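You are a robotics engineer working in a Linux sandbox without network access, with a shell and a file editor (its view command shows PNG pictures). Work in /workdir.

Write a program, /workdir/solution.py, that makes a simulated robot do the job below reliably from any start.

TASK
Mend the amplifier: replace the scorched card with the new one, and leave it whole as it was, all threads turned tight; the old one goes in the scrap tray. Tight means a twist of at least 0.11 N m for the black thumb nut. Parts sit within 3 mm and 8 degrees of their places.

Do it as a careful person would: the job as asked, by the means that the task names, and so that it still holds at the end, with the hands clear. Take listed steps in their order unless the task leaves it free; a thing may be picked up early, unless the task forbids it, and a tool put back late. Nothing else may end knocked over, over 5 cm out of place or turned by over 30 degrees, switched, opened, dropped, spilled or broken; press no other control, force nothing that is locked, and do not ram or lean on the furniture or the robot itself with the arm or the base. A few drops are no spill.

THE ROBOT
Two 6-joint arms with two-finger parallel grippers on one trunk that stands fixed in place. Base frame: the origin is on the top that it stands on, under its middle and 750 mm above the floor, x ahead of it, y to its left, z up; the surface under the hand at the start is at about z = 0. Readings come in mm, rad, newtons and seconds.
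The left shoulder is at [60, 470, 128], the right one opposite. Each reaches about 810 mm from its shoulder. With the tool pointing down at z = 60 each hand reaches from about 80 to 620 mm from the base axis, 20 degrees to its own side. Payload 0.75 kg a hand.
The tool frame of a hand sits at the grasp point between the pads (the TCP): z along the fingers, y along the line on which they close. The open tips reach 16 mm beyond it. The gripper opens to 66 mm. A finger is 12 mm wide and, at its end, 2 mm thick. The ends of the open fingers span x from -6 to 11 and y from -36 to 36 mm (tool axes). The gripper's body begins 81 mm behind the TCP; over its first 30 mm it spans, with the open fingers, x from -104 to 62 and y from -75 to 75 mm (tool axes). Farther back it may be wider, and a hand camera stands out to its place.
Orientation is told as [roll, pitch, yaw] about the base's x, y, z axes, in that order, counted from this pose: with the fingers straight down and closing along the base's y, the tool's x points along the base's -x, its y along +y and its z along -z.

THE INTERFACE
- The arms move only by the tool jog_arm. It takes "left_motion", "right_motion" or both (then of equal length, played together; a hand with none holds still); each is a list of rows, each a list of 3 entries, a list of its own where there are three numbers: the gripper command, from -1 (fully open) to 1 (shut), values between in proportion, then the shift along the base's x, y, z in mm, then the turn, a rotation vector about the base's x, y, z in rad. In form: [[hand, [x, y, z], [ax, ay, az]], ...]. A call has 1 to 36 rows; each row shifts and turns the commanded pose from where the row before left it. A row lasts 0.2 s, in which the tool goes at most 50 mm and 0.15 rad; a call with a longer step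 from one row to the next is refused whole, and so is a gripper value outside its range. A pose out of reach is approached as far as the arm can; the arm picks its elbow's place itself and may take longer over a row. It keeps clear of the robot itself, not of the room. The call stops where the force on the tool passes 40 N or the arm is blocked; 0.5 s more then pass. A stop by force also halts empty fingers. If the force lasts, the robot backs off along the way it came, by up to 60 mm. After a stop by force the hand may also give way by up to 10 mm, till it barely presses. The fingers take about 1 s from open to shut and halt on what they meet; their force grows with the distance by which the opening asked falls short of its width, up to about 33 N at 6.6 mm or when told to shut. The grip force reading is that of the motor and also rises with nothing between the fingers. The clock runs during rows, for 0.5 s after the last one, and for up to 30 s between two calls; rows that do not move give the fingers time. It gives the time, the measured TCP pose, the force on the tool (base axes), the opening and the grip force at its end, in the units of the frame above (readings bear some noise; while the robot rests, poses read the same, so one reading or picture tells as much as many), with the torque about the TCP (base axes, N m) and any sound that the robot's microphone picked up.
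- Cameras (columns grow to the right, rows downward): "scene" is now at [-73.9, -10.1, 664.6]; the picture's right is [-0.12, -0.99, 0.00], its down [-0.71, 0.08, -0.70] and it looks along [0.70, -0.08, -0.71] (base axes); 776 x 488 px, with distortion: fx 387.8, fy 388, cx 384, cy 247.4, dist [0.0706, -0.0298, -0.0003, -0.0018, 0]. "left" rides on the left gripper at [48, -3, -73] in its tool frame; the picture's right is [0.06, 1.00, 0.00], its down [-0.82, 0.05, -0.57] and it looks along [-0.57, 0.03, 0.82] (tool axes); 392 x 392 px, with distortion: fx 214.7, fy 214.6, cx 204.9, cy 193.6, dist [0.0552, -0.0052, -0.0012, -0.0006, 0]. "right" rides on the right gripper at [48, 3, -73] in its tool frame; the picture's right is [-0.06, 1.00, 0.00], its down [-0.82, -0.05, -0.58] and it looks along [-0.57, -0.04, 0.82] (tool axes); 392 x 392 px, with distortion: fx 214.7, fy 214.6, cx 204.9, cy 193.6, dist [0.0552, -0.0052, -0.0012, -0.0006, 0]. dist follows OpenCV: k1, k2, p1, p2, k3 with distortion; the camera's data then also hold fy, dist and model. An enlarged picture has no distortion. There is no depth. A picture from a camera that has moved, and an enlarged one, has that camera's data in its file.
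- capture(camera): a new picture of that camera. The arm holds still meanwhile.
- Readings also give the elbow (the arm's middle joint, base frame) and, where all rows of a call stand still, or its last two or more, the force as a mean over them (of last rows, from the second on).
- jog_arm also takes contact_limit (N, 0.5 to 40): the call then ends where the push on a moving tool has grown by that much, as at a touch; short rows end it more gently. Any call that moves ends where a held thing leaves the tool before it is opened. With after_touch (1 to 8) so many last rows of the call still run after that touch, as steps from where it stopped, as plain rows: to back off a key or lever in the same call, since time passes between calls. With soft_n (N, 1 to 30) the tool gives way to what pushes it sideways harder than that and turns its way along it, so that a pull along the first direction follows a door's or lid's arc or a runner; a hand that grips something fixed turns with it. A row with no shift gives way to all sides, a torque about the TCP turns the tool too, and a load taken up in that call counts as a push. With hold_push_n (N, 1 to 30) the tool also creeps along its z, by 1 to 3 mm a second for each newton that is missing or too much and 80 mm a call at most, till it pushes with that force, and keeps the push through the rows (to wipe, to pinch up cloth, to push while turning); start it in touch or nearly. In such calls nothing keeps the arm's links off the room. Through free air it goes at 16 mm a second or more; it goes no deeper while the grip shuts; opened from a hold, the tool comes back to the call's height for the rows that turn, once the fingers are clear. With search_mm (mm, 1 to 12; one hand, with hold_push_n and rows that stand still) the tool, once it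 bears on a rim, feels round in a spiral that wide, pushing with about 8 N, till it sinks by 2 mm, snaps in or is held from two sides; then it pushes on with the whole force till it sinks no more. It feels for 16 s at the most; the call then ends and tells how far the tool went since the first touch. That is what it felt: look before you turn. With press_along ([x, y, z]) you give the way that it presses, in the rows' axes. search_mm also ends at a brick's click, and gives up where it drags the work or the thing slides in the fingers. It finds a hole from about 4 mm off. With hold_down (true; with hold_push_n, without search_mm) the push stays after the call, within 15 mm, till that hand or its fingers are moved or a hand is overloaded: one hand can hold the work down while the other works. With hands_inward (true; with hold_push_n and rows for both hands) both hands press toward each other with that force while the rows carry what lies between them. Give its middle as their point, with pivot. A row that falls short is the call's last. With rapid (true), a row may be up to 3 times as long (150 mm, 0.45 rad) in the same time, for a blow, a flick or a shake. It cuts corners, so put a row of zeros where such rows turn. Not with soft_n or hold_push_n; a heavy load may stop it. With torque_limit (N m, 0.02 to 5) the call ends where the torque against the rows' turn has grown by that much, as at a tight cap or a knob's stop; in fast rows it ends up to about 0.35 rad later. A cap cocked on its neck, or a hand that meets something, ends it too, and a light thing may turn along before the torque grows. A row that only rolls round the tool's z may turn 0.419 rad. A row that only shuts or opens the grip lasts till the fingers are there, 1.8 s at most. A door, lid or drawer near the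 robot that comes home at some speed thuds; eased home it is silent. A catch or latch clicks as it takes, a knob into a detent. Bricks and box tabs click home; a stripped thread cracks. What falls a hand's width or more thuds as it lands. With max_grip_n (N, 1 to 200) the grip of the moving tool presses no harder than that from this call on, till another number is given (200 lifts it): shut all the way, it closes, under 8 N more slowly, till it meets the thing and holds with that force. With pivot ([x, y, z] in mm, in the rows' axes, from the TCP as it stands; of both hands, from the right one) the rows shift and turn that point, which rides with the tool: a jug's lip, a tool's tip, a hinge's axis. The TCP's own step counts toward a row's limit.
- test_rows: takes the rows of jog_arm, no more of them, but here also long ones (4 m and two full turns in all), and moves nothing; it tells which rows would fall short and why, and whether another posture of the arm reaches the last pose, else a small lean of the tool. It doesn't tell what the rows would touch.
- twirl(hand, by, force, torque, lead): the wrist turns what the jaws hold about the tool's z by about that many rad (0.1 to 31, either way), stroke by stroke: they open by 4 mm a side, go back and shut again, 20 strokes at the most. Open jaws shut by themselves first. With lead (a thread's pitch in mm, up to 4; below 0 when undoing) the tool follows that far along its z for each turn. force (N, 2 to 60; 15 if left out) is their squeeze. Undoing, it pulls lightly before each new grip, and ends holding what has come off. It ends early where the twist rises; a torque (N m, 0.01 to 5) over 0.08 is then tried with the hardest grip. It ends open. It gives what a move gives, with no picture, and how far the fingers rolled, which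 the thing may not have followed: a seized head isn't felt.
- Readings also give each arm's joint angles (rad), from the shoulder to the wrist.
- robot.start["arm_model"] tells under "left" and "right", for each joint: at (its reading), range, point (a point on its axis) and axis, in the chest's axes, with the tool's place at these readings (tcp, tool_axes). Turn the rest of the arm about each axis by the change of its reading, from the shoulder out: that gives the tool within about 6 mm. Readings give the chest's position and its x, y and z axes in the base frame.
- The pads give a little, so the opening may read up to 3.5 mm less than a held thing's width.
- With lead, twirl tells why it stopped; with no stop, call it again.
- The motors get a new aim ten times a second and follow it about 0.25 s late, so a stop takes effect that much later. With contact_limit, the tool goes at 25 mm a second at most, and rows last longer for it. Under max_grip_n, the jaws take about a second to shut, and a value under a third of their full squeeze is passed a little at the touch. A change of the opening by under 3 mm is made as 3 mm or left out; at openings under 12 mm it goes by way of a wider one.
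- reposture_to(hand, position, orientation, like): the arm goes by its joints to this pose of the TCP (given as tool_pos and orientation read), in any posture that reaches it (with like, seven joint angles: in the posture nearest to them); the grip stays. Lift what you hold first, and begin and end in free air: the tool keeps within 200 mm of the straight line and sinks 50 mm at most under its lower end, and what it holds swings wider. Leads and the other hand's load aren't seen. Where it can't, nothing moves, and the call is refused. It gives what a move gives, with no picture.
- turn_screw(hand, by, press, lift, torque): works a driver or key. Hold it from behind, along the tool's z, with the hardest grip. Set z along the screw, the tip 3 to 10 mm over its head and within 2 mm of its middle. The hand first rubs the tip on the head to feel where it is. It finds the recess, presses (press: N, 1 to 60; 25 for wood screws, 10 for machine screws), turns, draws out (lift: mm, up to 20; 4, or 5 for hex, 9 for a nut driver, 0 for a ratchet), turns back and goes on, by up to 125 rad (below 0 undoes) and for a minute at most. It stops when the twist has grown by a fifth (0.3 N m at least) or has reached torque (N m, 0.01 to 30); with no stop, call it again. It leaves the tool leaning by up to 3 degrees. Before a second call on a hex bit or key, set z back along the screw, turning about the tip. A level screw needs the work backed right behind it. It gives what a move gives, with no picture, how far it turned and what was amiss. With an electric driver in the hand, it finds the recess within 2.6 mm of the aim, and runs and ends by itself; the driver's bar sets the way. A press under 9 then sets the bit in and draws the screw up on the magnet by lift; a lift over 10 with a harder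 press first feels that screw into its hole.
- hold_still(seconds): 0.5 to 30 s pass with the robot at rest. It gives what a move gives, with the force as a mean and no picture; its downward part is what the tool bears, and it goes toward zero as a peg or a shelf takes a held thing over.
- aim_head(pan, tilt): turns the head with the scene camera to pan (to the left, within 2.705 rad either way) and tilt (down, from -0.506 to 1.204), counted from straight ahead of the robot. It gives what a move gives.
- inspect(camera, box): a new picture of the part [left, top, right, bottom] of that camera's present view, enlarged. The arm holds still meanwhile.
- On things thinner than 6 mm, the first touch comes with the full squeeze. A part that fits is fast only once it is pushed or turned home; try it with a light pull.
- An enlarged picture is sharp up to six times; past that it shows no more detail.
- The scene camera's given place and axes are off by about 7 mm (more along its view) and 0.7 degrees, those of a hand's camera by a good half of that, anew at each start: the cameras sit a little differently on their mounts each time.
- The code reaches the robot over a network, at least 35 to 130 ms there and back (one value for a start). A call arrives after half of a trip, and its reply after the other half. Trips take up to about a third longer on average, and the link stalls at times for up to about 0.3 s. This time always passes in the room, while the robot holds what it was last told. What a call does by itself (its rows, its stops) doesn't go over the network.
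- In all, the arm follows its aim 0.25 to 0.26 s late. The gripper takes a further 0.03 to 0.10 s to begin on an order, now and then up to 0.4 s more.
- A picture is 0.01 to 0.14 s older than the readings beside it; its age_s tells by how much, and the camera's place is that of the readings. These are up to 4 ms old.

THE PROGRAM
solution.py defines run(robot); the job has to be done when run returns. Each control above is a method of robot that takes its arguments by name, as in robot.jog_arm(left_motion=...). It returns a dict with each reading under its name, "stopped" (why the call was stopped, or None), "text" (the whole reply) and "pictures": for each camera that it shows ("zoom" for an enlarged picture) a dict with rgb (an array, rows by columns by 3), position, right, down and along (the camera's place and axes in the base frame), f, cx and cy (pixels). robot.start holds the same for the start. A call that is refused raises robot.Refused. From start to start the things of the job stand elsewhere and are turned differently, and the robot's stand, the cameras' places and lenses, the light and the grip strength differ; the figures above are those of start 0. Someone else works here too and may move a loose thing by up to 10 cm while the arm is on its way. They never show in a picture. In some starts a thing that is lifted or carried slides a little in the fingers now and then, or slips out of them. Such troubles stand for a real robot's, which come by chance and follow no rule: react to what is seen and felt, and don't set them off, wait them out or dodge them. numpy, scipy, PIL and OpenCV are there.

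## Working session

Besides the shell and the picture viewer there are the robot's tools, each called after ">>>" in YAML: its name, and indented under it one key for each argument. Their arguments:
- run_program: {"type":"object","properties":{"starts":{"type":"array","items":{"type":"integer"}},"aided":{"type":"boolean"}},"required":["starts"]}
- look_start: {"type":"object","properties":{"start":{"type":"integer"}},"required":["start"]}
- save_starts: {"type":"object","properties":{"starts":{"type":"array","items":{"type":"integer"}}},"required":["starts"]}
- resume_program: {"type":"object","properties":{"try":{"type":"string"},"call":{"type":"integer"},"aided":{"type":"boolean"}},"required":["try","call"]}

Start 0 reads:
time_s: 0.0
left_tool_pos: [322.7, 144.8, 230.4]
left_orientation: [0.017, 0.012, -0.005]
left_force: [0.1, -0.1, 0.2]
left_moment: [-0.01, 0.0, 0.01]
left_finger_gap: 66.0
left_grip_force: 0.1
left_joint angles: [0.892, 0.218, 0.0, 1.278, 0.0, 1.667, 0.887]
left_elbow: [137.1, 374.0, 408.1]
right_tool_pos: [325.2, -135.7, 231.1]
right_orientation: [-0.014, 0.014, 0.009]
right_force: [-0.1, -0.1, 0.2]
right_moment: [0.07, -0.01, 0.0]
right_finger_gap: 66.0
right_grip_force: 0.1
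right_joint angles: [0.899, 0.25, 0.0, 1.232, 0.002, 1.681, 0.89]
right_elbow: [142.1, -367.0, 404.0]
chest position: [0.0, 0.0, 128.1]
chest axes: [[1.0, -0.0004, 0.0], [0.0004, 1.0, 0.0], [0.0, 0.0, 1.0]]
head pan, tilt: [-0.117, 0.792]
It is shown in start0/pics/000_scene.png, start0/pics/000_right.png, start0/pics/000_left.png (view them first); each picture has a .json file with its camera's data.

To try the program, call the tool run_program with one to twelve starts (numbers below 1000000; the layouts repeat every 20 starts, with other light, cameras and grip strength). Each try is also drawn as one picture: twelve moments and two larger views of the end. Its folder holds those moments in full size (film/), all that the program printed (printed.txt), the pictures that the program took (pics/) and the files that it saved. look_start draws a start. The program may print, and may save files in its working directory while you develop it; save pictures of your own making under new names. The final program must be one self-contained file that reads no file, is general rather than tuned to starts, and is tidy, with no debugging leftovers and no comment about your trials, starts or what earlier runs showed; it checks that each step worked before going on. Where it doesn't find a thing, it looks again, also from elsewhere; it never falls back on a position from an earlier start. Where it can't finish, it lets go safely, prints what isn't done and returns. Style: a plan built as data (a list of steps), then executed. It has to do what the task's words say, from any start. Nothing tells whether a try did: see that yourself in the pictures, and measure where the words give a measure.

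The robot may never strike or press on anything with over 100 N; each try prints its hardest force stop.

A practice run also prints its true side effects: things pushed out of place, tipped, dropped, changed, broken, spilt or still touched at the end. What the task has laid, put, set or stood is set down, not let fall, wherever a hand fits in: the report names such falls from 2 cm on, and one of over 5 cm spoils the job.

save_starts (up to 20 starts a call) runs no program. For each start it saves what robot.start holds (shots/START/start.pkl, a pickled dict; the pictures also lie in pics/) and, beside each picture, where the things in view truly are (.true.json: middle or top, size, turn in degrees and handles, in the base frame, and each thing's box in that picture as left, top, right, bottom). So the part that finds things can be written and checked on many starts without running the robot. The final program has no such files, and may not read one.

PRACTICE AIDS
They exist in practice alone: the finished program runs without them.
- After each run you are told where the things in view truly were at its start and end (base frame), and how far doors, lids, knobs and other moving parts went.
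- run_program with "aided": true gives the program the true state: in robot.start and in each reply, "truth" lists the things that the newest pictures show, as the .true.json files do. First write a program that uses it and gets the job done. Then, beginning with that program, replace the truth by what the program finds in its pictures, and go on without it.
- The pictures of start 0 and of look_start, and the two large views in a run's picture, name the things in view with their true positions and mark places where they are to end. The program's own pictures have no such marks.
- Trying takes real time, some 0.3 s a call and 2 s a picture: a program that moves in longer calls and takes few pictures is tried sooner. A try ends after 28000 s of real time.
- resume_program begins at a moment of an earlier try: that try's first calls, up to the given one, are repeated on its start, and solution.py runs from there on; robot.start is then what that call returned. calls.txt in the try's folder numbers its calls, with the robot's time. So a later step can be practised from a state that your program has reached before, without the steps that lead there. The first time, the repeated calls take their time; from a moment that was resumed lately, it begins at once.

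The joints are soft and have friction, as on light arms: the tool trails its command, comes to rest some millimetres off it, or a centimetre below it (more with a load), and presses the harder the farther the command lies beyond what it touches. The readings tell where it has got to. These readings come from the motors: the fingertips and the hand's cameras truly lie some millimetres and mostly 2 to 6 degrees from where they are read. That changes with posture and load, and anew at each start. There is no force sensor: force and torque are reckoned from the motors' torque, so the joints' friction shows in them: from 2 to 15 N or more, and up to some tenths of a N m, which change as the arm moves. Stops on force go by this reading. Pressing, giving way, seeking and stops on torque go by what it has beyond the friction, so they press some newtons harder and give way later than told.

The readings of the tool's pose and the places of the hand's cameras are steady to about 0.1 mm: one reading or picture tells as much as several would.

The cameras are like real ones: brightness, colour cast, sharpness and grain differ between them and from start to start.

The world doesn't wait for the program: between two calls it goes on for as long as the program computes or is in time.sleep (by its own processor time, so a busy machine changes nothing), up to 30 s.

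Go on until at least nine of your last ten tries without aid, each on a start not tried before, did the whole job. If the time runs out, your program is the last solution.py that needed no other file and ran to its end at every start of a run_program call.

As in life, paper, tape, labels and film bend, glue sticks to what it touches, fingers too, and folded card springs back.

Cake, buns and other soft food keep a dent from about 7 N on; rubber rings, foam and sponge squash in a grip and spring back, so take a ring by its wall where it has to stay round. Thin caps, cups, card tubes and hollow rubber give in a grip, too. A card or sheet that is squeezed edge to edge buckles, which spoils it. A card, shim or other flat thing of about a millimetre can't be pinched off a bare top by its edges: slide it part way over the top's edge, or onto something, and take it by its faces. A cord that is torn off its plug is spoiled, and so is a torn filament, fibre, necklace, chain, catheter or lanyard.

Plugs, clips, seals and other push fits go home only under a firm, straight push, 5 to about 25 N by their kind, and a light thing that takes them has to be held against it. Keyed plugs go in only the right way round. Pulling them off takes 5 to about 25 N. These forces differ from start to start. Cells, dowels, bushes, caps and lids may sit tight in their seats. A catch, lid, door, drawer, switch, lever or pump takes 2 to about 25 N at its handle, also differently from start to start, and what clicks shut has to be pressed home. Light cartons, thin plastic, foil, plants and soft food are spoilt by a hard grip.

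```bash
cd /workdir && ls -laR . | head -50 && cat start0/pics/*.json && nproc && free -g && python3 -V
```

```text
.:
total 16
drwxr-xr-x  4 agent agent 4096 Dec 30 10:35 .
drwxr-xr-x 22 root  root  4096 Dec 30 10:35 ..
drwxr-xr-x  2 agent agent 4096 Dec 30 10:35 pics
drwxr-xr-x  3 agent agent 4096 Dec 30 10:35 start0

./pics:
total 8
drwxr-xr-x 2 agent agent 4096 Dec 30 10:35 .
drwxr-xr-x 4 agent agent 4096 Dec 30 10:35 ..

./start0:
total 12
drwxr-xr-x 3 agent agent 4096 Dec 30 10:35 .
drwxr-xr-x 4 agent agent 4096 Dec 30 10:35 ..
drwxr-xr-x 2 agent agent 4096 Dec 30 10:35 pics

./start0/pics:
total 940
drwxr-xr-x 2 agent agent   4096 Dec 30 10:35 .
drwxr-xr-x 3 agent agent   4096 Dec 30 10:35 ..
-rw-r--r-- 1 agent agent    272 Jan  1  1970 000_left.json
-rw-r--r-- 1 agent agent 197550 Jan  1  1970 000_left.png
-rw-r--r-- 1 agent agent    276 Jan  1  1970 000_right.json
-rw-r--r-- 1 agent agent 224555 Jan  1  1970 000_right.png
-rw-r--r-- 1 agent agent    275 Jan  1  1970 000_scene.json
-rw-r--r-- 1 agent agent 516040 Jan  1  1970 000_scene.png
{"position": [275.3, 140.4, 304.9], "right": [-0.055, 0.9983, 0.0173], "down": [0.824, 0.0356, 0.5655], "along": [0.564, 0.0454, -0.8245], "f": 214.7, "cx": 204.9, "cy": 193.6, "fy": 214.6, "dist": [0.0552, -0.0052, -0.0012, -0.0006, 0], "model": "radial", "age_s": 0.027}{"position": [278.9, -133.3, 305.0], "right": [0.051, 0.9985, -0.0165], "down": [0.8246, -0.0327, 0.5649], "along": [0.5636, -0.0424, -0.825], "f": 214.7, "cx": 204.9, "cy": 193.6, "fy": 214.6, "dist": [0.0552, -0.0052, -0.0012, -0.0006, 0], "model": "radial", "age_s": 0.038}{"position": [-73.9, -10.1, 664.6], "right": [-0.1168, -0.9932, 0.0], "down": [-0.7076, 0.0832, -0.7017], "along": [0.6969, -0.082, -0.7125], "f": 387.8, "cx": 384.0, "cy": 247.4, "fy": 388.0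, "dist": [0.0706, -0.0298, -0.0003, -0.0018, 0], "model": "radial", "age_s": 0.045}2
               total        used        free      shared  buff/cache   available
Mem:               3           0           3           0           0           3
Swap:              0           0           0
Python 3.13.15
```

View /workdir/start0/pics/000_scene.png

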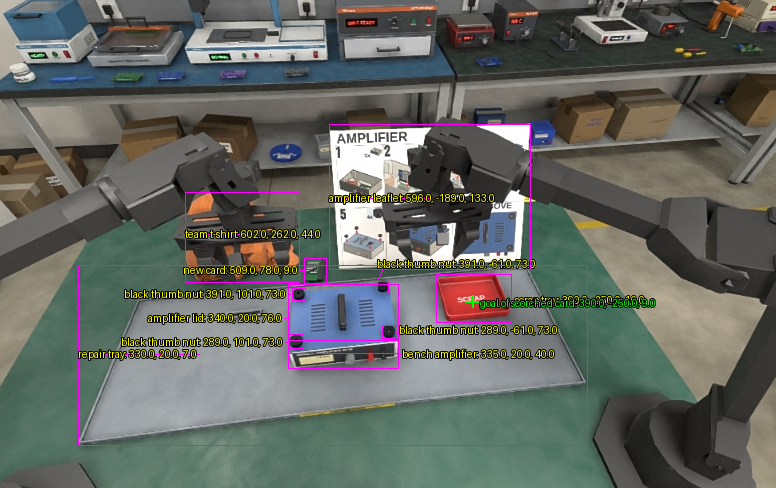

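View /workdir/start0/pics/000_right.png

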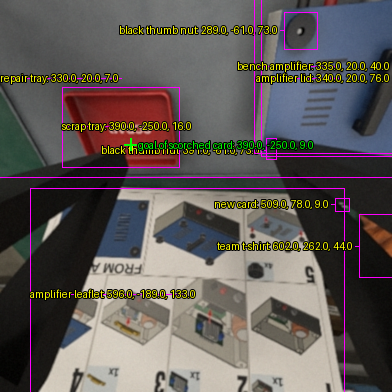

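View /workdir/start0/pics/000_left.png

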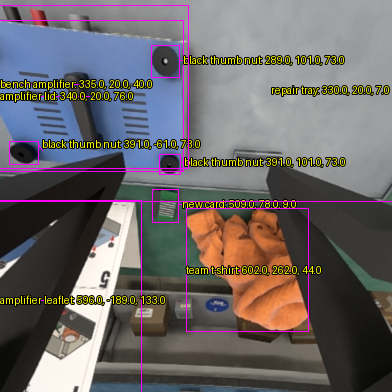

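>>> save_starts:
  starts: [0,1,2,3,4,5,6,7,8,9,10,11,12,13,14,15,16,17,18,19]

```text
shots/0: start.pkl, pics/000_scene.true.json, pics/000_right.true.json, pics/000_left.true.json
shots/1: start.pkl, pics/000_scene.true.json, pics/000_right.true.json, pics/000_left.true.json
shots/2: start.pkl, pics/000_scene.true.json, pics/000_right.true.json, pics/000_left.true.json
shots/3: start.pkl, pics/000_scene.true.json, pics/000_right.true.json, pics/000_left.true.json
shots/4: start.pkl, pics/000_scene.true.json, pics/000_right.true.json, pics/000_left.true.json
shots/5: start.pkl, pics/000_scene.true.json, pics/000_right.true.json, pics/000_left.true.json
shots/6: start.pkl, pics/000_scene.true.json, pics/000_right.true.json, pics/000_left.true.json
shots/7: start.pkl, pics/000_scene.true.json, pics/000_right.true.json, pics/000_left.true.json
shots/8: start.pkl, pics/000_scene.true.json, pics/000_right.true.json, pics/000_left.true.json
shots/9: start.pkl, pics/000_scene.true.json, pics/000_right.true.json, pics/000_left.true.json
shots/10: start.pkl, pics/000_scene.true.json, pics/000_right.true.json, pics/000_left.true.json
shots/11: start.pkl, pics/000_scene.true.json, pics/000_right.true.json, pics/000_left.true.json
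shots/12: start.pkl, pics/000_scene.true.json, pics/000_right.true.json, pics/000_left.true.json
shots/13: start.pkl, pics/000_scene.true.json, pics/000_right.true.json, pics/000_left.true.json
shots/14: start.pkl, pics/000_scene.true.json, pics/000_right.true.json, pics/000_left.true.json
shots/15: start.pkl, pics/000_scene.true.json, pics/000_right.true.json, pics/000_left.true.json
shots/16: start.pkl, pics/000_scene.true.json, pics/000_right.true.json, pics/000_left.true.json
shots/17: start.pkl, pics/000_scene.true.json, pics/000_right.true.json, pics/000_left.true.json
shots/18: start.pkl, pics/000_scene.true.json, pics/000_right.true.json, pics/000_left.true.json
shots/19: start.pkl, pics/000_scene.true.json, pics/000_right.true.json, pics/000_left.true.json
```

```bash
cd /workdir && ls -R shots | head -30; cat shots/0/pics/*.true.json; pip list 2>/dev/null
```

```text
shots:
0
1
10
11
12
13
14
15
16
17
18
19
2
3
4
5
6
7
8
9

shots/0:
pics
start.pkl

shots/0/pics:
000_left.json
000_left.png
000_left.true.json
{"time_s": 0.0, "things": [{"name": "amplifier lid", "centre": [340.0, 20.0, 76.0], "size": [190.0, 130.0, 25.0], "yaw": -90.0, "tilt": 0, "foot_top_z": [63.0, 88.0], "box": [-5, 20, 183, 171]}, {"name": "new card", "centre": [509.0, 78.0, 9.0], "size": [66.0, 18.0, 38.0], "yaw": 171.0, "tilt": 90, "foot_top_z": [0.0, 18.0], "box": [152, 189, 178, 222]}, {"name": "black thumb nut", "centre": [289.0, 101.0, 73.0], "size": [22.0, 22.0, 14.0], "yaw": -90.0, "tilt": 0, "foot_top_z": [66.0, 80.0], "box": [151, 45, 179, 77]}, {"name": "black thumb nut", "centre": [391.0, 101.0, 73.0], "size": [22.0, 22.0, 14.0], "yaw": -90.0, "tilt": 0, "foot_top_z": [66.0, 80.0], "box": [159, 154, 180, 174]}, {"name": "black thumb nut", "centre": [289.0, -61.0, 73.0], "size": [22.0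, 22.0, 14.0], "yaw": -90.0, "tilt": 0, "foot_top_z": [66.0, 80.0]}, {"name": "black thumb nut", "centre": [391.0, -61.0, 73.0], "size": [22.0, 22.0, 14.0], "yaw": -90.0, "tilt": 0, "foot_top_z": [66.0, 80.0], "box": [9, 141, 38, 164]}, {"name": "scrap", "top": [390.0, -250.0, 9.0], "size": [124.0, 94.0], "yaw": -90.0}, {"name": "bench amplifier", "centre": [335.0, 20.0, 40.0], "size": [190.0, 141.0, 69.0], "yaw": -90.0, "tilt": 0, "foot_top_z": [5.0, 74.0], "box": [-6, 5, 188, 168]}, {"name": "repair tray", "centre": [330.0, 20.0, 7.0], "size": [840.0, 280.0, 13.0], "yaw": -90.0, "tilt": 0, "foot_top_z": [0.0, 13.0], "box": [-7, -19, 416, 201]}, {"name": "scrap tray", "centre": [390.0, -250.0, 16.0], "size": [130.0, 100.0, 22.0], "yaw": -90.0, "tilt": 0, "foot_top_z": [5.0, 27.0]}, {"name": "amplifier leaflet", "centre": [596.0, -189.0, 133.0], "size": [420.0, 193.0, 265.0], "yaw": -93.0, "tilt": 0, "foot_top_z": [0.0, 265.0], "box": [-7, 200, 141, 404]}, {"name": "team t-shirt", "centre": [602.0, 262.0, 44.0], "corners": [[535.0, 118.0, 7.0], [710.0, 191.0, 10.0], [665.0, 338.0, 61.0], [513.0, 333.0, 3.0]], "top_z": 145.0, "own_corners": [[509.0, 255.0, 3.0], [612.0, 281.0, 2.0], [521.0, 138.0, 12.0], [534.0, 322.0, 1.0]], "lies_open": 0.12, "neck": [711.0, 231.0, 4.0], "box": [186, 208, 308, 331]}]}{"time_s": 0.0, "things": [{"name": "amplifier lid", "centre": [340.0, 20.0, 76.0], "size": [190.0, 130.0, 25.0], "yaw": -90.0, "tilt": 0, "foot_top_z": [63.0, 88.0], "box": [261, -3, 416, 156]}, {"name": "new card", "centre": [509.0, 78.0, 9.0], "size": [66.0, 18.0, 38.0], "yaw": 171.0, "tilt": 90, "foot_top_z": [0.0, 18.0], "box": [335, 198, 349, 211]}, {"name": "black thumb nut", "centre": [289.0, 101.0, 73.0], "size": [22.0, 22.0, 14.0], "yaw": -90.0, "tilt": 0, "foot_top_z":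 [66.0, 80.0]}, {"name": "black thumb nut", "centre": [391.0, 101.0, 73.0], "size": [22.0, 22.0, 14.0], "yaw": -90.0, "tilt": 0, "foot_top_z": [66.0, 80.0]}, {"name": "black thumb nut", "centre": [289.0, -61.0, 73.0], "size": [22.0, 22.0, 14.0], "yaw": -90.0, "tilt": 0, "foot_top_z": [66.0, 80.0], "box": [284, 12, 317, 49]}, {"name": "black thumb nut", "centre": [391.0, -61.0, 73.0], "size": [22.0, 22.0, 14.0], "yaw": -90.0, "tilt": 0, "foot_top_z": [66.0, 80.0], "box": [266, 138, 276, 159]}, {"name": "scrap", "top": [390.0, -250.0, 9.0], "size": [124.0, 94.0], "yaw": -90.0}, {"name": "bench amplifier", "centre": [335.0, 20.0, 40.0], "size": [190.0, 141.0, 69.0], "yaw": -90.0, "tilt": 0, "foot_top_z": [5.0, 74.0], "box": [254, -18, 415, 153]}, {"name": "repair tray", "centre": [330.0, 20.0, 7.0], "size": [840.0, 280.0, 13.0], "yaw": -90.0, "tilt": 0, "foot_top_z": [0.0, 13.0], "box": [-7, -19, 416, 177]}, {"name": "scrap tray", "centre": [390.0, -250.0, 16.0], "size": [130.0, 100.0, 22.0], "yaw": -90.0, "tilt": 0, "foot_top_z": [5.0, 27.0], "box": [62, 87, 179, 167]}, {"name": "amplifier leaflet", "centre": [596.0, -189.0, 133.0], "size": [420.0, 193.0, 265.0], "yaw": -93.0, "tilt": 0, "foot_top_z": [0.0, 265.0], "box": [30, 188, 344, 402]}, {"name": "team t-shirt", "centre": [602.0, 262.0, 44.0], "corners": [[535.0, 118.0, 7.0], [710.0, 191.0, 10.0], [665.0, 338.0, 61.0], [513.0, 333.0, 3.0]], "top_z": 145.0, "own_corners": [[509.0, 255.0, 3.0], [612.0, 281.0, 2.0], [521.0, 138.0, 12.0], [534.0, 322.0, 1.0]], "lies_open": 0.12, "neck": [711.0, 231.0, 4.0], "box": [359, 214, 410, 277]}]}{"time_s": 0.0, "things": [{"name": "amplifier lid", "centre": [340.0, 20.0, 76.0], "size": [190.0, 130.0, 25.0], "yaw": -90.0, "tilt": 0, "foot_top_z": [63.0, 88.0], "box": [288, 284, 398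, 353]}, {"name": "new card", "centre": [509.0, 78.0, 9.0], "size": [66.0, 18.0, 38.0], "yaw": 171.0, "tilt": 90, "foot_top_z": [0.0, 18.0], "box": [304, 258, 326, 283]}, {"name": "black thumb nut", "centre": [289.0, 101.0, 73.0], "size": [22.0, 22.0, 14.0], "yaw": -90.0, "tilt": 0, "foot_top_z": [66.0, 80.0], "box": [289, 334, 303, 348]}, {"name": "black thumb nut", "centre": [391.0, 101.0, 73.0], "size": [22.0, 22.0, 14.0], "yaw": -90.0, "tilt": 0, "foot_top_z": [66.0, 80.0], "box": [292, 288, 305, 300]}, {"name": "black thumb nut", "centre": [289.0, -61.0, 73.0], "size": [22.0, 22.0, 14.0], "yaw": -90.0, "tilt": 0, "foot_top_z": [66.0, 80.0], "box": [382, 325, 395, 338]}, {"name": "black thumb nut", "centre": [391.0, -61.0, 73.0], "size": [22.0, 22.0, 14.0], "yaw": -90.0, "tilt": 0, "foot_top_z": [66.0, 80.0], "box": [377, 281, 388, 293]}, {"name": "scrap", "top": [390.0, -250.0, 9.0], "size": [124.0, 94.0], "yaw": -90.0}, {"name": "bench amplifier", "centre": [335.0, 20.0, 40.0], "size": [190.0, 141.0, 69.0], "yaw": -90.0, "tilt": 0, "foot_top_z": [5.0, 74.0], "box": [288, 340, 398, 368]}, {"name": "repair tray", "centre": [330.0, 20.0, 7.0], "size": [840.0, 280.0, 13.0], "yaw": -90.0, "tilt": 0, "foot_top_z": [0.0, 13.0], "box": [78, 265, 587, 445]}, {"name": "scrap tray", "centre": [390.0, -250.0, 16.0], "size": [130.0, 100.0, 22.0], "yaw": -90.0, "tilt": 0, "foot_top_z": [5.0, 27.0], "box": [436, 274, 511, 322]}, {"name": "amplifier leaflet", "centre": [596.0, -189.0, 133.0], "size": [420.0, 193.0, 265.0], "yaw": -93.0, "tilt": 0, "foot_top_z": [0.0, 265.0], "box": [329, 124, 530, 269]}, {"name": "team t-shirt", "centre": [602.0, 262.0, 44.0], "corners": [[535.0, 118.0, 7.0], [710.0, 191.0, 10.0], [665.0, 338.0, 61.0], [513.0, 333.0, 3.0]], "top_z": 145.0, "own_corners":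 [[509.0, 255.0, 3.0], [612.0, 281.0, 2.0], [521.0, 138.0, 12.0], [534.0, 322.0, 1.0]], "lies_open": 0.12, "neck": [711.0, 231.0, 4.0], "box": [185, 192, 299, 282]}]}
```

```bash
cd /workdir && python3 -c "
import pickle, json, numpy as np, cv2, scipy, PIL
print(np.__version__, cv2.__version__, scipy.__version__, PIL.__version__)
d=pickle.load(open('shots/0/start.pkl','rb'))
def show(d,i=0):
    for k,v in d.items():
        if isinstance(v,dict): print(' '*i+k); show(v,i+2)
        elif isinstance(v,np.ndarray) and v.size>20: print(' '*i+k, v.shape, v.dtype)
        else: print(' '*i+k, repr(v))
show(d)
for s in range(20):
    t=json.load(open(f'shots/{s}/pics/000_scene.true.json'))
    print(s)
    for th in t['things']:
        if 'nut' in th['name'] or th['name'] in ('scrap','amplifier lid'): continue
        print('   ',th['name'],th.get('centre'),th.get('size'),th.get('yaw'),th.get('tilt'))
"
python3 -c "import matplotlib; print(matplotlib.__version__)"; python3 -c "import torch"; python3 -c "import sklearn"; which gcc g++

```

```text
2.3.5 4.12.0 1.16.1 12.3.0
stopped None
text 'time_s: 0.0\nleft_tool_pos: [322.7, 144.8, 230.4]\nleft_orientation: [0.017, 0.012, -0.005]\nleft_force: [0.1, -0.1, 0.2]\nleft_moment: [-0.01, 0.0, 0.01]\nleft_finger_gap: 66.0\nleft_grip_force: 0.1\nleft_joint angles: [0.892, 0.218, 0.0, 1.278, 0.0, 1.667, 0.887]\nleft_elbow: [137.1, 374.0, 408.1]\nright_tool_pos: [325.2, -135.7, 231.1]\nright_orientation: [-0.014, 0.014, 0.009]\nright_force: [-0.1, -0.1, 0.2]\nright_moment: [0.07, -0.01, 0.0]\nright_finger_gap: 66.0\nright_grip_force: 0.1\nright_joint angles: [0.899, 0.25, 0.0, 1.232, 0.002, 1.681, 0.89]\nright_elbow: [142.1, -367.0, 404.0]\nchest position: [0.0, 0.0, 128.1]\nchest axes: [[1.0, -0.0004, 0.0], [0.0004, 1.0, 0.0], [0.0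, 0.0, 1.0]]\nhead pan, tilt: [-0.117, 0.792]'
time_s 0.0
left_tool_pos [322.7, 144.8, 230.4]
left_orientation [0.017, 0.012, -0.005]
left_force [0.1, -0.1, 0.2]
left_moment [-0.01, 0.0, 0.01]
left_finger_gap 66.0
left_grip_force 0.1
left_joint angles [0.892, 0.218, 0.0, 1.278, 0.0, 1.667, 0.887]
left_elbow [137.1, 374.0, 408.1]
right_tool_pos [325.2, -135.7, 231.1]
right_orientation [-0.014, 0.014, 0.009]
right_force [-0.1, -0.1, 0.2]
right_moment [0.07, -0.01, 0.0]
right_finger_gap 66.0
right_grip_force 0.1
right_joint angles [0.899, 0.25, 0.0, 1.232, 0.002, 1.681, 0.89]
right_elbow [142.1, -367.0, 404.0]
chest position [0.0, 0.0, 128.1]
chest axes [[1.0, -0.0004, 0.0], [0.0004, 1.0, 0.0], [0.0, 0.0, 1.0]]
head pan, tilt [-0.117, 0.792]
pictures
  scene
    position array([-73.9, -10.1, 664.6])
    right array([-0.1168, -0.9932,  0.    ])
    down array([-0.7076,  0.0832, -0.7017])
    along array([ 0.6969, -0.082 , -0.7125])
    f 387.8
    cx 384.0
    cy 247.4
    fy 388.0
    dist array([ 0.0706, -0.0298, -0.0003, -0.0018,  0.    ])
    model 'radial'
    age_s 0.045
    rgb (488, 776, 3) uint8
  right
    position array([ 278.9, -133.3,  305. ])
    right array([ 0.051 ,  0.9985, -0.0165])
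    down array([ 0.8246, -0.0327,  0.5649])
    along array([ 0.5636, -0.0424, -0.825 ])
    f 214.7
    cx 204.9
    cy 193.6
    fy 214.6
    dist array([ 0.0552, -0.0052, -0.0012, -0.0006,  0.    ])
    model 'radial'
    age_s 0.038
    rgb (392, 392, 3) uint8
  left
    position array([275.3, 140.4, 304.9])
    right array([-0.055 ,  0.9983,  0.0173])
    down array([0.824 , 0.0356, 0.5655])
    along array([ 0.564 ,  0.0454, -0.8245])
    f 214.7
    cx 204.9
    cy 193.6
    fy 214.6
    dist array([ 0.0552, -0.0052, -0.0012, -0.0006,  0.    ])
    model 'radial'
    age_s 0.027
    rgb (392, 392, 3) uint8
arm_model
  left
    at [0.89204, 0.21834, 0.00017, 1.27845, -0.00052, 1.66731, 0.88645]
    range [[-3.05433, 3.05433], [-1.81514, 1.22173], [0.0, 0.0], [0.03491, 3.10669], [-3.05433, 3.05433], [-1.8326, 2.19911], [-3.05433, 3.05433]]
    point [[60.0, 470.0, -48.0], [60.0, 470.0, 0.0], [60.0, 470.0, 0.0], [137.3, 374.2, 280.0], [262.5, 218.9, 294.8], [325.1, 141.3, 302.2], [323.7, 143.2, 197.5]]
    axis [[0.0, 0.0, -1.0], [0.7783, 0.6279, 0.0], [0.0, 0.0, 0.0], [0.7783, 0.6279, 0.0], [-0.6262, 0.7762, -0.074], [0.7783, 0.6279, 0.0005], [0.0137, -0.0178, 0.9997]]
    slides [False, False, False, False, False, False, False]
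    tcp [322.5, 144.9, 102.5]
    tool_axes [[-0.9999, 0.0047, 0.013], [0.0049, 0.9998, 0.0177], [-0.0129, 0.0178, -0.9998]]
  right
    at [0.89937, 0.25011, 0.0, 1.23168, 0.00209, 1.6804, 0.89029]
    range [[-3.05433, 3.05433], [-1.81514, 1.22173], [0.0, 0.0], [0.03491, 3.10669], [-3.05433, 3.05433], [-1.8326, 2.19911], [-3.05433, 3.05433]]
    point [[60.0, -470.0, -48.0], [60.0, -470.0, 0.0], [60.0, -470.0, 0.0], [142.1, -366.7, 276.0], [266.0, -210.7, 293.7], [328.0, -132.7, 302.6], [326.5, -134.3, 197.9]]
    axis [[0.0, 0.0, 1.0], [-0.7829, 0.6221, 0.0], [0.0, 0.0, 0.0], [-0.7829, 0.6221, 0.0], [0.6196, 0.7799, 0.0888], [-0.7831, 0.6219, 0.0021], [-0.0145, -0.0149, -0.9998]]
    slides [False, False, False, False, False, False, False]
    tcp [325.2, -135.7, 102.9]
    tool_axes [[-0.9999, -0.0084, 0.0138], [-0.0086, 0.9999, -0.0148], [-0.0137, -0.0149, -0.9998]]
0
    new card [509.0, 78.0, 9.0] [66.0, 18.0, 38.0] 171.0 90
    bench amplifier [335.0, 20.0, 40.0] [190.0, 141.0, 69.0] -90.0 0
    repair tray [330.0, 20.0, 7.0] [840.0, 280.0, 13.0] -90.0 0
    scrap tray [390.0, -250.0, 16.0] [130.0, 100.0, 22.0] -90.0 0
    amplifier leaflet [596.0, -189.0, 133.0] [420.0, 193.0, 265.0] -93.0 0
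    team t-shirt [602.0, 262.0, 44.0] None None None
1
    new card [322.0, 261.0, 14.0] [66.0, 18.0, 38.0] 135.0 90
    bench amplifier [335.0, 70.0, 40.0] [190.0, 141.0, 69.0] -90.0 0
    repair tray [330.0, 70.0, 7.0] [840.0, 280.0, 13.0] -90.0 0
    scrap tray [390.0, -200.0, 16.0] [130.0, 100.0, 22.0] -90.0 0
    amplifier leaflet [604.0, -194.0, 133.0] [420.0, 193.0, 265.0] -90.0 0
    team t-shirt [602.0, 312.0, 44.0] None None None
2
    new card [274.0, 253.0, 14.0] [66.0, 18.0, 38.0] 77.0 90
    bench amplifier [335.0, 70.0, 40.0] [190.0, 141.0, 69.0] -90.0 0
    repair tray [330.0, 70.0, 7.0] [840.0, 280.0, 13.0] -90.0 0
    scrap tray [390.0, -200.0, 16.0] [130.0, 100.0, 22.0] -90.0 0
    amplifier leaflet [605.0, -115.0, 133.0] [420.0, 193.0, 265.0] -88.0 0
    team t-shirt [602.0, 313.0, 44.0] None None None
3
    new card [430.0, 255.0, 14.0] [66.0, 18.0, 38.0] 4.0 90
    bench amplifier [335.0, 20.0, 40.0] [190.0, 141.0, 69.0] -90.0 0
    repair tray [330.0, 20.0, 7.0] [840.0, 280.0, 13.0] -90.0 0
    scrap tray [390.0, -250.0, 16.0] [130.0, 100.0, 22.0] -90.0 0
    amplifier leaflet [605.0, -137.0, 133.0] [420.0, 193.0, 265.0] -86.0 0
    team t-shirt [602.0, 262.0, 44.0] None None None
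4
    new card [289.0, 178.0, 14.0] [66.0, 18.0, 38.0] -92.0 90
    bench amplifier [335.0, 20.0, 40.0] [190.0, 141.0, 69.0] -90.0 0
    repair tray [330.0, 20.0, 7.0] [840.0, 280.0, 13.0] -90.0 0
    scrap tray [390.0, -250.0, 16.0] [130.0, 100.0, 22.0] -90.0 0
    amplifier leaflet [610.0, -138.0, 133.0] [420.0, 193.0, 265.0] -91.0 0
    team t-shirt [602.0, 263.0, 44.0] None None None
5
    new card [315.0, 237.0, 14.0] [66.0, 18.0, 38.0] -171.0 90
    bench amplifier [335.0, 20.0, 40.0] [190.0, 141.0, 69.0] -90.0 0
    scrap tray [390.0, -250.0, 16.0] [130.0, 100.0, 22.0] -90.0 0
    repair tray [330.0, 20.0, 7.0] [840.0, 280.0, 13.0] -90.0 0
    amplifier leaflet [597.0, -117.0, 133.0] [420.0, 193.0, 265.0] -86.0 0
    team t-shirt [602.0, 262.0, 44.0] None None None
6
    new card [295.0, 247.0, 14.0] [66.0, 18.0, 38.0] 7.0 90
    bench amplifier [335.0, 20.0, 40.0] [190.0, 141.0, 69.0] -90.0 0
    repair tray [330.0, 20.0, 7.0] [840.0, 280.0, 13.0] -90.0 0
    scrap tray [390.0, -250.0, 16.0] [130.0, 100.0, 22.0] -90.0 0
    team t-shirt [602.0, 262.0, 44.0] None None None
    amplifier leaflet [602.0, -153.0, 133.0] [420.0, 193.0, 265.0] -88.0 0
7
    new card [316.0, 237.0, 14.0] [66.0, 18.0, 38.0] 73.0 90
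    bench amplifier [335.0, 20.0, 40.0] [190.0, 141.0, 69.0] -90.0 0
    repair tray [330.0, 20.0, 7.0] [840.0, 280.0, 13.0] -90.0 0
    scrap tray [390.0, -250.0, 16.0] [130.0, 100.0, 22.0] -90.0 0
    amplifier leaflet [599.0, -198.0, 133.0] [420.0, 193.0, 265.0] -94.0 0
    team t-shirt [602.0, 262.0, 44.0] None None None
8
    new card [326.0, 193.0, 14.0] [66.0, 18.0, 38.0] -23.0 90
    bench amplifier [335.0, 20.0, 40.0] [190.0, 141.0, 69.0] -90.0 0
    repair tray [330.0, 20.0, 7.0] [840.0, 280.0, 13.0] -90.0 0
    scrap tray [390.0, -250.0, 16.0] [130.0, 100.0, 22.0] -90.0 0
    amplifier leaflet [626.0, -174.0, 133.0] [420.0, 193.0, 265.0] -90.0 0
    team t-shirt [602.0, 262.0, 44.0] None None None
9
    new card [342.0, 197.0, 14.0] [66.0, 18.0, 38.0] -153.0 90
    bench amplifier [334.0, -30.0, 40.0] [190.0, 141.0, 69.0] -90.0 0
    scrap tray [390.0, -300.0, 16.0] [130.0, 100.0, 22.0] -90.0 0
    repair tray [330.0, -30.0, 7.0] [840.0, 280.0, 13.0] -90.0 0
    amplifier leaflet [616.0, -171.0, 133.0] [420.0, 193.0, 265.0] -90.0 0
    team t-shirt [602.0, 212.0, 44.0] None None None
10
    new card [334.0, 240.0, 14.0] [66.0, 18.0, 38.0] 132.0 90
    bench amplifier [335.0, 20.0, 40.0] [190.0, 141.0, 69.0] -90.0 0
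    scrap tray [390.0, -250.0, 16.0] [130.0, 100.0, 22.0] -90.0 0
    repair tray [330.0, 20.0, 7.0] [840.0, 280.0, 13.0] -90.0 0
    amplifier leaflet [602.0, -225.0, 133.0] [420.0, 193.0, 265.0] -88.0 0
    team t-shirt [602.0, 262.0, 44.0] None None None
11
    new card [308.0, 249.0, 14.0] [66.0, 18.0, 38.0] -151.0 90
    scrap tray [390.0, -250.0, 16.0] [130.0, 100.0, 22.0] -90.0 0
    bench amplifier [335.0, 20.0, 40.0] [190.0, 141.0, 69.0] -90.0 0
    repair tray [330.0, 20.0, 7.0] [840.0, 280.0, 13.0] -90.0 0
    amplifier leaflet [599.0, -197.0, 133.0] [420.0, 193.0, 265.0] -87.0 0
    team t-shirt [602.0, 262.0, 44.0] None None None
12
    new card [398.0, 153.0, 14.0] [66.0, 18.0, 38.0] 157.0 90
    bench amplifier [335.0, 20.0, 40.0] [190.0, 141.0, 69.0] -90.0 0
    repair tray [330.0, 20.0, 7.0] [840.0, 280.0, 13.0] -90.0 0
    scrap tray [390.0, -250.0, 16.0] [130.0, 100.0, 22.0] -90.0 0
    amplifier leaflet [590.0, -245.0, 133.0] [420.0, 193.0, 265.0] -88.0 0
    team t-shirt [602.0, 262.0, 44.0] None None None
13
    new card [291.0, 188.0, 14.0] [66.0, 18.0, 38.0] -36.0 90
    bench amplifier [335.0, 20.0, 40.0] [190.0, 141.0, 69.0] -90.0 0
    scrap tray [390.0, -250.0, 16.0] [130.0, 100.0, 22.0] -90.0 0
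    repair tray [330.0, 20.0, 7.0] [840.0, 280.0, 13.0] -90.0 0
    amplifier leaflet [594.0, -220.0, 133.0] [420.0, 193.0, 265.0] -93.0 0
    team t-shirt [602.0, 262.0, 44.0] None None None
14
    new card [310.0, 304.0, 14.0] [66.0, 18.0, 38.0] 46.0 90
    bench amplifier [335.0, 70.0, 40.0] [190.0, 141.0, 69.0] -90.0 0
    scrap tray [390.0, -200.0, 16.0] [130.0, 100.0, 22.0] -90.0 0
    repair tray [330.0, 70.0, 7.0] [840.0, 280.0, 13.0] -90.0 0
    amplifier leaflet [612.0, -112.0, 133.0] [420.0, 193.0, 265.0] -93.0 0
    team t-shirt [602.0, 312.0, 44.0] None None None
15
    new card [436.0, 83.0, 14.0] [66.0, 18.0, 38.0] 107.0 90
    bench amplifier [335.0, 20.0, 40.0] [190.0, 141.0, 69.0] -90.0 0
    repair tray [330.0, 20.0, 7.0] [840.0, 280.0, 13.0] -90.0 0
    scrap tray [390.0, -250.0, 16.0] [130.0, 100.0, 22.0] -90.0 0
    amplifier leaflet [602.0, -135.0, 133.0] [420.0, 193.0, 265.0] -92.0 0
    team t-shirt [602.0, 262.0, 44.0] None None None
16
    new card [376.0, 220.0, 15.0] [66.0, 18.0, 38.0] -79.0 90
    bench amplifier [335.0, 20.0, 40.0] [190.0, 141.0, 69.0] -90.0 0
    repair tray [330.0, 20.0, 7.0] [840.0, 280.0, 13.0] -90.0 0
    scrap tray [390.0, -250.0, 16.0] [130.0, 100.0, 22.0] -90.0 0
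    amplifier leaflet [589.0, -139.0, 133.0] [420.0, 193.0, 265.0] -92.0 0
    team t-shirt [602.0, 262.0, 44.0] None None None
17
    new card [314.0, 251.0, 14.0] [66.0, 18.0, 38.0] -3.0 90
    bench amplifier [335.0, 20.0, 40.0] [190.0, 141.0, 69.0] -90.0 0
    repair tray [330.0, 20.0, 7.0] [840.0, 280.0, 13.0] -90.0 0
    scrap tray [390.0, -250.0, 16.0] [130.0, 100.0, 22.0] -90.0 0
    amplifier leaflet [618.0, -196.0, 133.0] [420.0, 193.0, 265.0] -92.0 0
    team t-shirt [602.0, 262.0, 44.0] None None None
18
    new card [362.0, 238.0, 14.0] [66.0, 18.0, 38.0] 152.0 90
    bench amplifier [335.0, 20.0, 40.0] [190.0, 141.0, 69.0] -90.0 0
    scrap tray [390.0, -250.0, 16.0] [130.0, 100.0, 22.0] -90.0 0
    repair tray [330.0, 20.0, 7.0] [840.0, 280.0, 13.0] -90.0 0
    amplifier leaflet [590.0, -122.0, 133.0] [420.0, 193.0, 265.0] -92.0 0
    team t-shirt [602.0, 262.0, 44.0] None None None
19
    new card [265.0, 188.0, 14.0] [66.0, 18.0, 38.0] 169.0 90
    bench amplifier [335.0, 20.0, 40.0] [190.0, 141.0, 69.0] -90.0 0
    scrap tray [390.0, -250.0, 16.0] [130.0, 100.0, 22.0] -90.0 0
    repair tray [330.0, 20.0, 7.0] [840.0, 280.0, 13.0] -90.0 0
    amplifier leaflet [600.0, -103.0, 133.0] [420.0, 193.0, 265.0] -93.0 0
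    team t-shirt [602.0, 262.0, 44.0] None None NoneTraceback (most recent call last):
  File "<string>", line 1, in <module>
    import matplotlib; print(matplotlib.__version__)
    ^^^^^^^^^^^^^^^^^
ModuleNotFoundError: No module named 'matplotlib'
Traceback (most recent call last):
  File "<string>", line 1, in <module>
    import torch
ModuleNotFoundError: No module named 'torch'
Traceback (most recent call last):
  File "<string>", line 1, in <module>
    import sklearn
ModuleNotFoundError: No module named 'sklearn'
which: no gcc in (/usr/local/sbin:/usr/local/bin:/usr/sbin:/usr/bin:/sbin:/bin)
which: no g++ in (/usr/local/sbin:/usr/local/bin:/usr/sbin:/usr/bin:/sbin:/bin)
```

```bash
cd /workdir && mkdir -p tmp && python3 -c "
import cv2, numpy as np
for b in range(0,20,6):
    ims=[cv2.imread(f'shots/{s}/pics/000_scene.png') for s in range(b,min(b+6,20))]
    while len(ims)<6: ims.append(np.zeros_like(ims[0]))
    cv2.imwrite(f'tmp/m{b}.png',np.vstack([np.hstack(ims[i:i+2]) for i in (0,2,4)]))
"

```

```text
(no output)
```

View /workdir/tmp/m0.png

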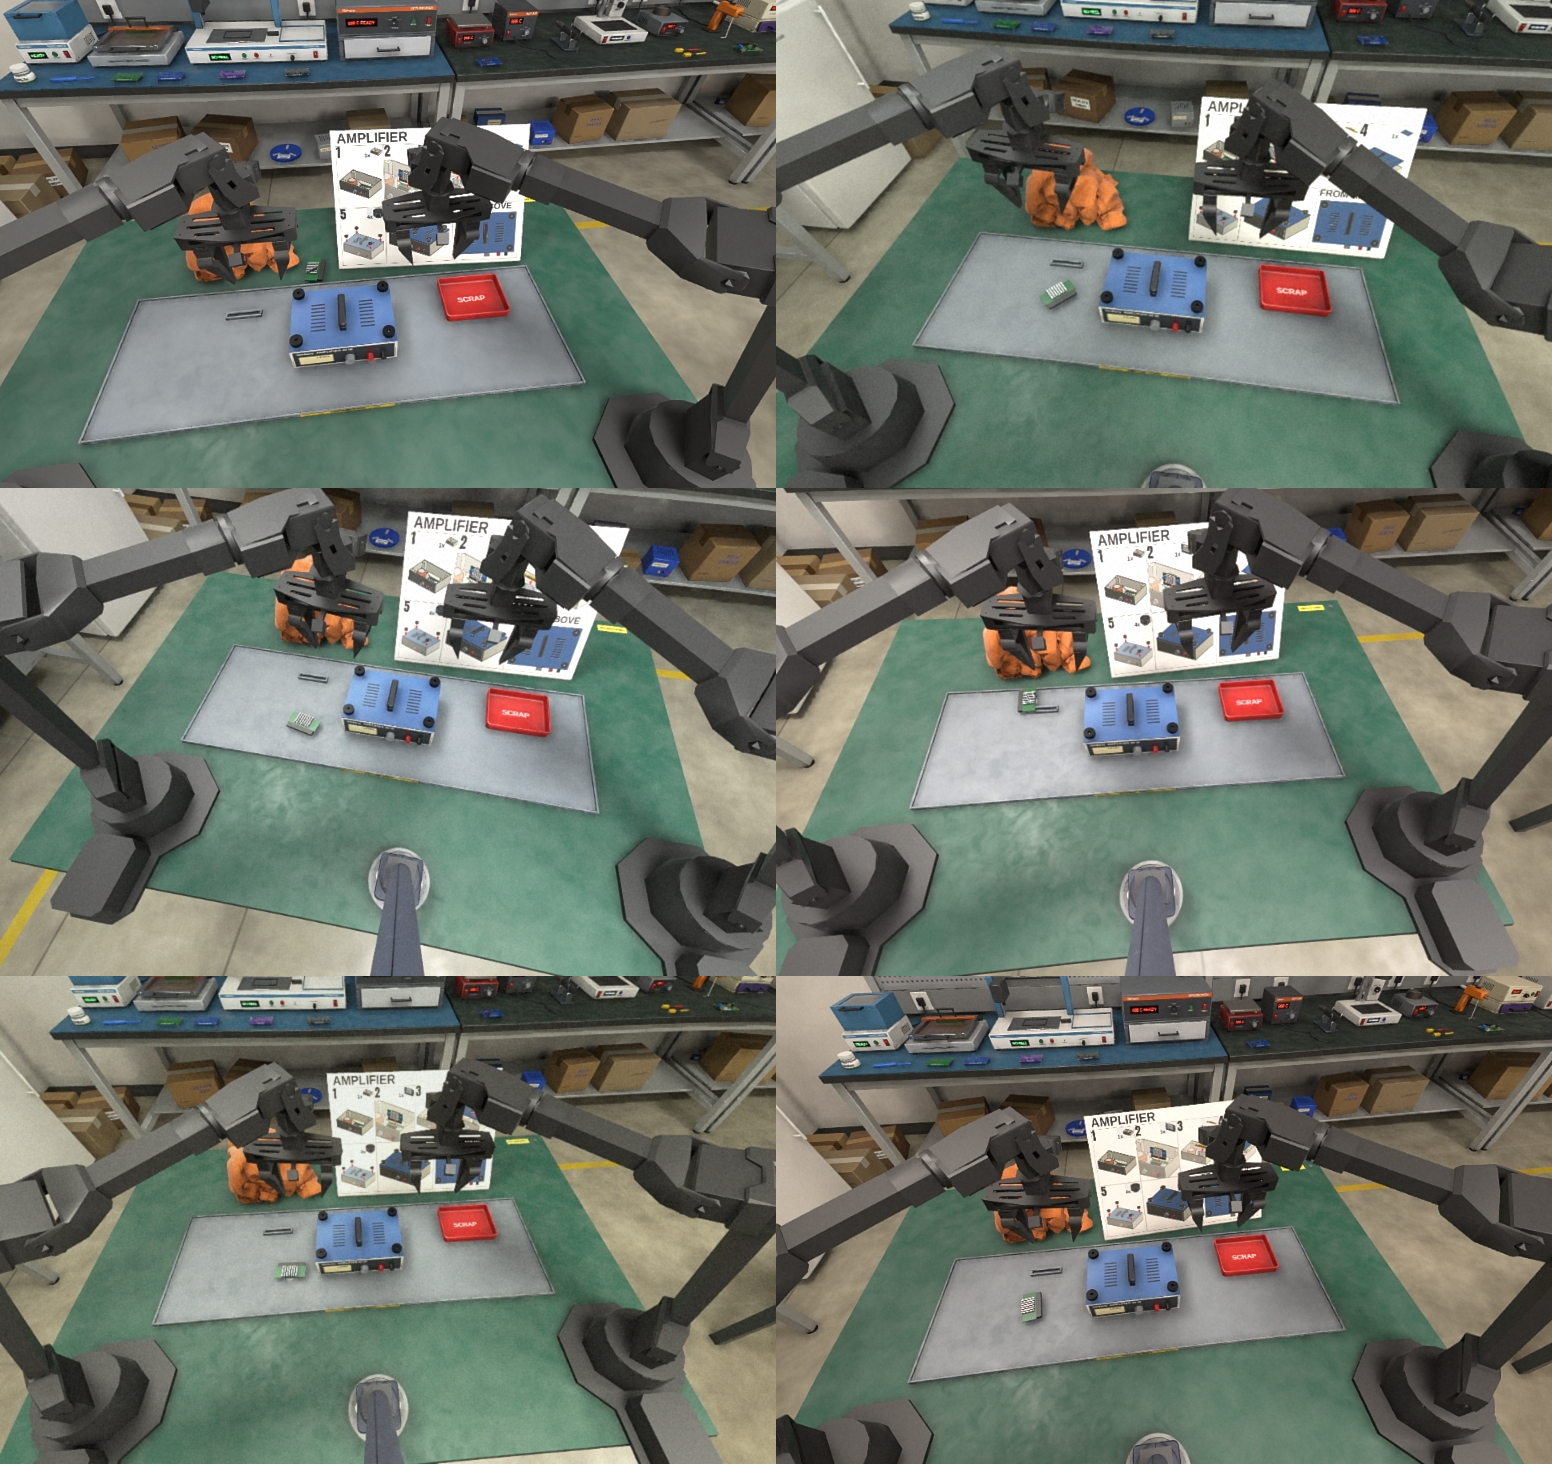

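```bash
cd /workdir && cat > solution.py <<'EOF'
import numpy as np, cv2, json
def proj(cam,p):
    d=np.array(p,float)-cam['position']
    x,y,z=d@cam['right'],d@cam['down'],d@cam['along']
    return cam['cx']+cam['f']*x/z, cam['cy']+cam['f']*y/z
def run(robot):
    print(robot.start.keys())
    print(robot.start['truth'])
    r=robot.jog_arm(left_motion=[[-1,[-15,40,0],[0,0,0]]]*6,right_motion=[[-1,[-15,-45,0],[0,0,0]]]*6)
    print(r['text']); print(r.keys(), r['pictures'].keys())
    r=robot.capture(camera='scene')
    print(r['text']); print(r.keys(), r['pictures'].keys())
    cam=r['pictures']['scene']
    th={t['name']:t for t in r['truth']}
    b=th['amplifier leaflet']['box']
    r=robot.inspect(camera='scene',box=b)
    print(r['text'],{k:(v if k!='rgb' else v.shape) for k,v in r['pictures']['zoom'].items()})
    w,h=b[2]-b[0],b[3]-b[1]
    for i in range(2):
        for j in range(2):
            robot.inspect(camera='scene',box=[b[0]+i*w//2-5,b[1]+j*h//2-5,b[0]+(i+1)*w//2+5,b[1]+(j+1)*h//2+5])
    for p,s in ((th['new card']['centre'],35),(th['bench amplifier']['centre'],70),((390,200,10),35)):
        u,v=proj(cam,p)
        r=robot.inspect(camera='scene',box=[int(u-s),int(v-s),int(u+s),int(v+s)])
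        print({k:(v if k!='rgb' else v.shape) for k,v in r['pictures']['zoom'].items()})
EOF
```

```text
(no output)
```

>>> run_program:
  starts: [5]
  aided: true

```text
start 5: the program crashed; ended at 2 s after 2 calls; force stops 0; side effects: none; picture: runs/002_start5/film.png
truly, at the start (base frame, mm): amplifier lid middle [340.0, 20.0, 76.0], turned -90.0 degrees; new card middle [315.0, 237.0, 14.0], turned -171.0 degrees; black thumb nut middle [289.0, 101.0, 73.0], turned -90.0 degrees; black thumb nut middle [391.0, 101.0, 73.0], turned -90.0 degrees; black thumb nut middle [289.0, -61.0, 73.0], turned -90.0 degrees; black thumb nut middle [391.0, -61.0, 73.0], turned -90.0 degrees; scrap top [390.0, -250.0, 9.0], turned -90.0 degrees; bench amplifier middle [335.0, 20.0, 40.0], turned -90.0 degrees; scrap tray middle [390.0, -250.0, 16.0], turned -90.0 degrees; repair tray middle [330.0, 20.0, 7.0], turned -90.0 degrees; amplifier leaflet middle [597.0, -117.0, 133.0], turned -86.0 degrees; team t-shirt middle [602.0, 262.0, 44.0], its own corners (two of the hem, then the upper outer ends) [[509.0, 255.0, 3.0], [612.0, 281.0, 2.0], [521.0, 138.0, 12.0], [534.0, 322.0, 1.0]], the middle of its top edge [711.0, 231.0, 4.0], 12% lying open
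truly, at the end (base frame, mm): amplifier lid middle [340.0, 20.0, 76.0], turned -90.0 degrees; new card middle [315.0, 237.0, 14.0], turned -171.0 degrees; black thumb nut middle [289.0, 101.0, 73.0], turned -90.0 degrees; black thumb nut middle [391.0, 101.0, 73.0], turned -90.0 degrees; black thumb nut middle [289.0, -61.0, 73.0], turned -90.0 degrees; black thumb nut middle [391.0, -61.0, 73.0], turned -90.0 degrees; scrap top [390.0, -250.0, 9.0], turned -90.0 degrees; scrap tray middle [390.0, -250.0, 16.0], turned -90.0 degrees; bench amplifier middle [335.0, 20.0, 40.0], turned -90.0 degrees; team t-shirt middle [602.0, 262.0, 44.0], its own corners (two of the hem, then the upper outer ends) [[509.0, 255.0, 3.0], [612.0, 281.0, 2.0], [521.0, 138.0, 12.0], [534.0, 322.0, 1.0]], the middle of its top edge [711.0, 231.0, 4.0], 12% lying open; repair tray middle [330.0, 20.0, 7.0], turned -90.0 degrees
], 'yaw': -90.0, 'tilt': 0, 'foot_top_z': [5.0, 27.0]}, {'name': 'repair tray', 'centre': [330.0, 20.0, 7.0], 'size': [840.0, 280.0, 13.0], 'yaw': -90.0, 'tilt': 0, 'foot_top_z': [0.0, 13.0]}, {'name': 'amplifier leaflet', 'centre': [597.0, -117.0, 133.0], 'size': [420.0, 193.0, 265.0], 'yaw': -86.0, 'tilt': 0, 'foot_top_z': [0.0, 265.0]}, {'name': 'team t-shirt', 'centre': [602.0, 262.0, 44.0], 'corners': [[535.0, 118.0, 7.0], [710.0, 191.0, 10.0], [665.0, 338.0, 61.0], [513.0, 333.0, 3.0]], 'top_z': 145.0, 'own_corners': [[509.0, 255.0, 3.0], [612.0, 281.0, 2.0], [521.0, 138.0, 12.0], [534.0, 322.0, 1.0]], 'lies_open': 0.12, 'neck': [711.0, 231.0, 4.0]}]
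time_s: 1.8
left_tool_pos: [235.3, 380.5, 238.4]
left_orientation: [0.002, 0.007, -0.005]
left_force: [3.9, -2.8, 3.3]
left_moment: [-0.05, -0.06, 0.1]
left_finger_gap: 66.0
left_grip_force: 0.1
left_joint angles: [0.471, -0.532, 0.0, 2.032, 0.002, 1.649, 0.466]
left_elbow: [-30.1, 515.8, 417.0]
right_tool_pos: [230.1, -418.4, 235.7]
right_orientation: [0.0, 0.009, 0.007]
right_force: [4.0, 1.8, 2.6]
right_moment: [0.05, -0.08, -0.1]
right_finger_gap: 66.0
right_grip_force: 0.1
right_joint angles: [0.291, -0.595, 0.0, 2.08, 0.003, 1.667, 0.284]
right_elbow: [-53.9, -504.1, 410.0]
left joints allow a turn about the tool's z of: [3.491, -2.443]
right joints allow a turn about the tool's z of: [2.793, -3.316]
chest position: [-0.0, 0.0, 128.0]
chest axes: [[1.0, 0.0, 0.0], [0.0, 1.0, 0.0], [0.0, 0.0, 1.0]]
head pan, tilt: [-0.112, 0.841]
dict_keys(['stopped', 'text', 'time_s', 'left_tool_pos', 'left_orientation', 'left_force', 'left_moment', 'left_finger_gap', 'left_grip_force', 'left_joint angles', 'left_elbow', 'right_tool_pos', 'right_orientation', 'right_force', 'right_moment', 'right_finger_gap', 'right_grip_force', 'right_joint angles', 'right_elbow', "left joints allow a turn about the tool's z of", "right joints allow a turn about the tool's z of", 'chest position', 'chest axes', 'head pan, tilt', 'truth', 'pictures']) dict_keys([])
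taken
dict_keys(['stopped', 'text', 'taken', 'truth', 'pictures']) dict_keys(['scene'])
Traceback (most recent call last):
  File "solution.py", line 15, in run
    b=th['amplifier leaflet']['box']
      ~~^^^^^^^^^^^^^^^^^^^^^
KeyError: 'amplifier leaflet'
```

```bash
cd /workdir; ls -R runs | head -40; cat runs/002_start5/calls.txt; cat runs/002_start5/pics/*.json | head -c 3000
```

```text
runs:
002_start5

runs/002_start5:
calls.txt
film
film.png
pics
printed.txt
solution.py

runs/002_start5/film:
00_0s.png
01_0s.png
02_0s.png
03_2s.png
04_2s.png
05_2s.png
06_2s.png
07_2s.png
08_2s.png
09_2s.png
10_2s.png
11_2s.png

runs/002_start5/pics:
000_left.json
000_left.png
000_right.json
000_right.png
000_scene.json
000_scene.png
002_scene.json
002_scene.png
1 1.8 s jog_arm
2 1.8 s capture
{"position": [276.6, 138.1, 305.6], "right": [-0.0537, 0.9984, 0.0185], "down": [0.8257, 0.034, 0.563], "along": [0.5615, 0.0456, -0.8262], "f": 214.7, "cx": 204.9, "cy": 193.6, "fy": 214.6, "dist": [0.0552, -0.0052, -0.0012, -0.0006, 0], "model": "radial", "age_s": 0.085}{"position": [272.9, -146.6, 305.1], "right": [0.0524, 0.9986, -0.0134], "down": [0.8258, -0.0357, 0.5628], "along": [0.5615, -0.0406, -0.8265], "f": 214.7, "cx": 204.9, "cy": 193.6, "fy": 214.6, "dist": [0.0552, -0.0052, -0.0012, -0.0006, 0], "model": "radial", "age_s": 0.082}{"position": [-76.4, -9.4, 660.5], "right": [-0.1117, -0.9937, 0.0], "down": [-0.7406, 0.0832, -0.6668], "along": [0.6626, -0.0745, -0.7453], "f": 331.6, "cx": 384.0, "cy": 247.4, "fy": 331.8, "dist": [0.0706, -0.0298, -0.0003, -0.0018, 0], "model": "radial", "age_s": 0.08}{"position": [-76.4, -9.4, 660.5], "right": [-0.1113, -0.9938, 0.0], "down": [-0.7406, 0.0829, -0.6668], "along": [0.6626, -0.0742, -0.7453], "f": 331.6, "cx": 384.0, "cy": 247.4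, "fy": 331.8, "dist": [0.0706, -0.0298, -0.0003, -0.0018, 0], "model": "radial", "age_s": 0.1}
```

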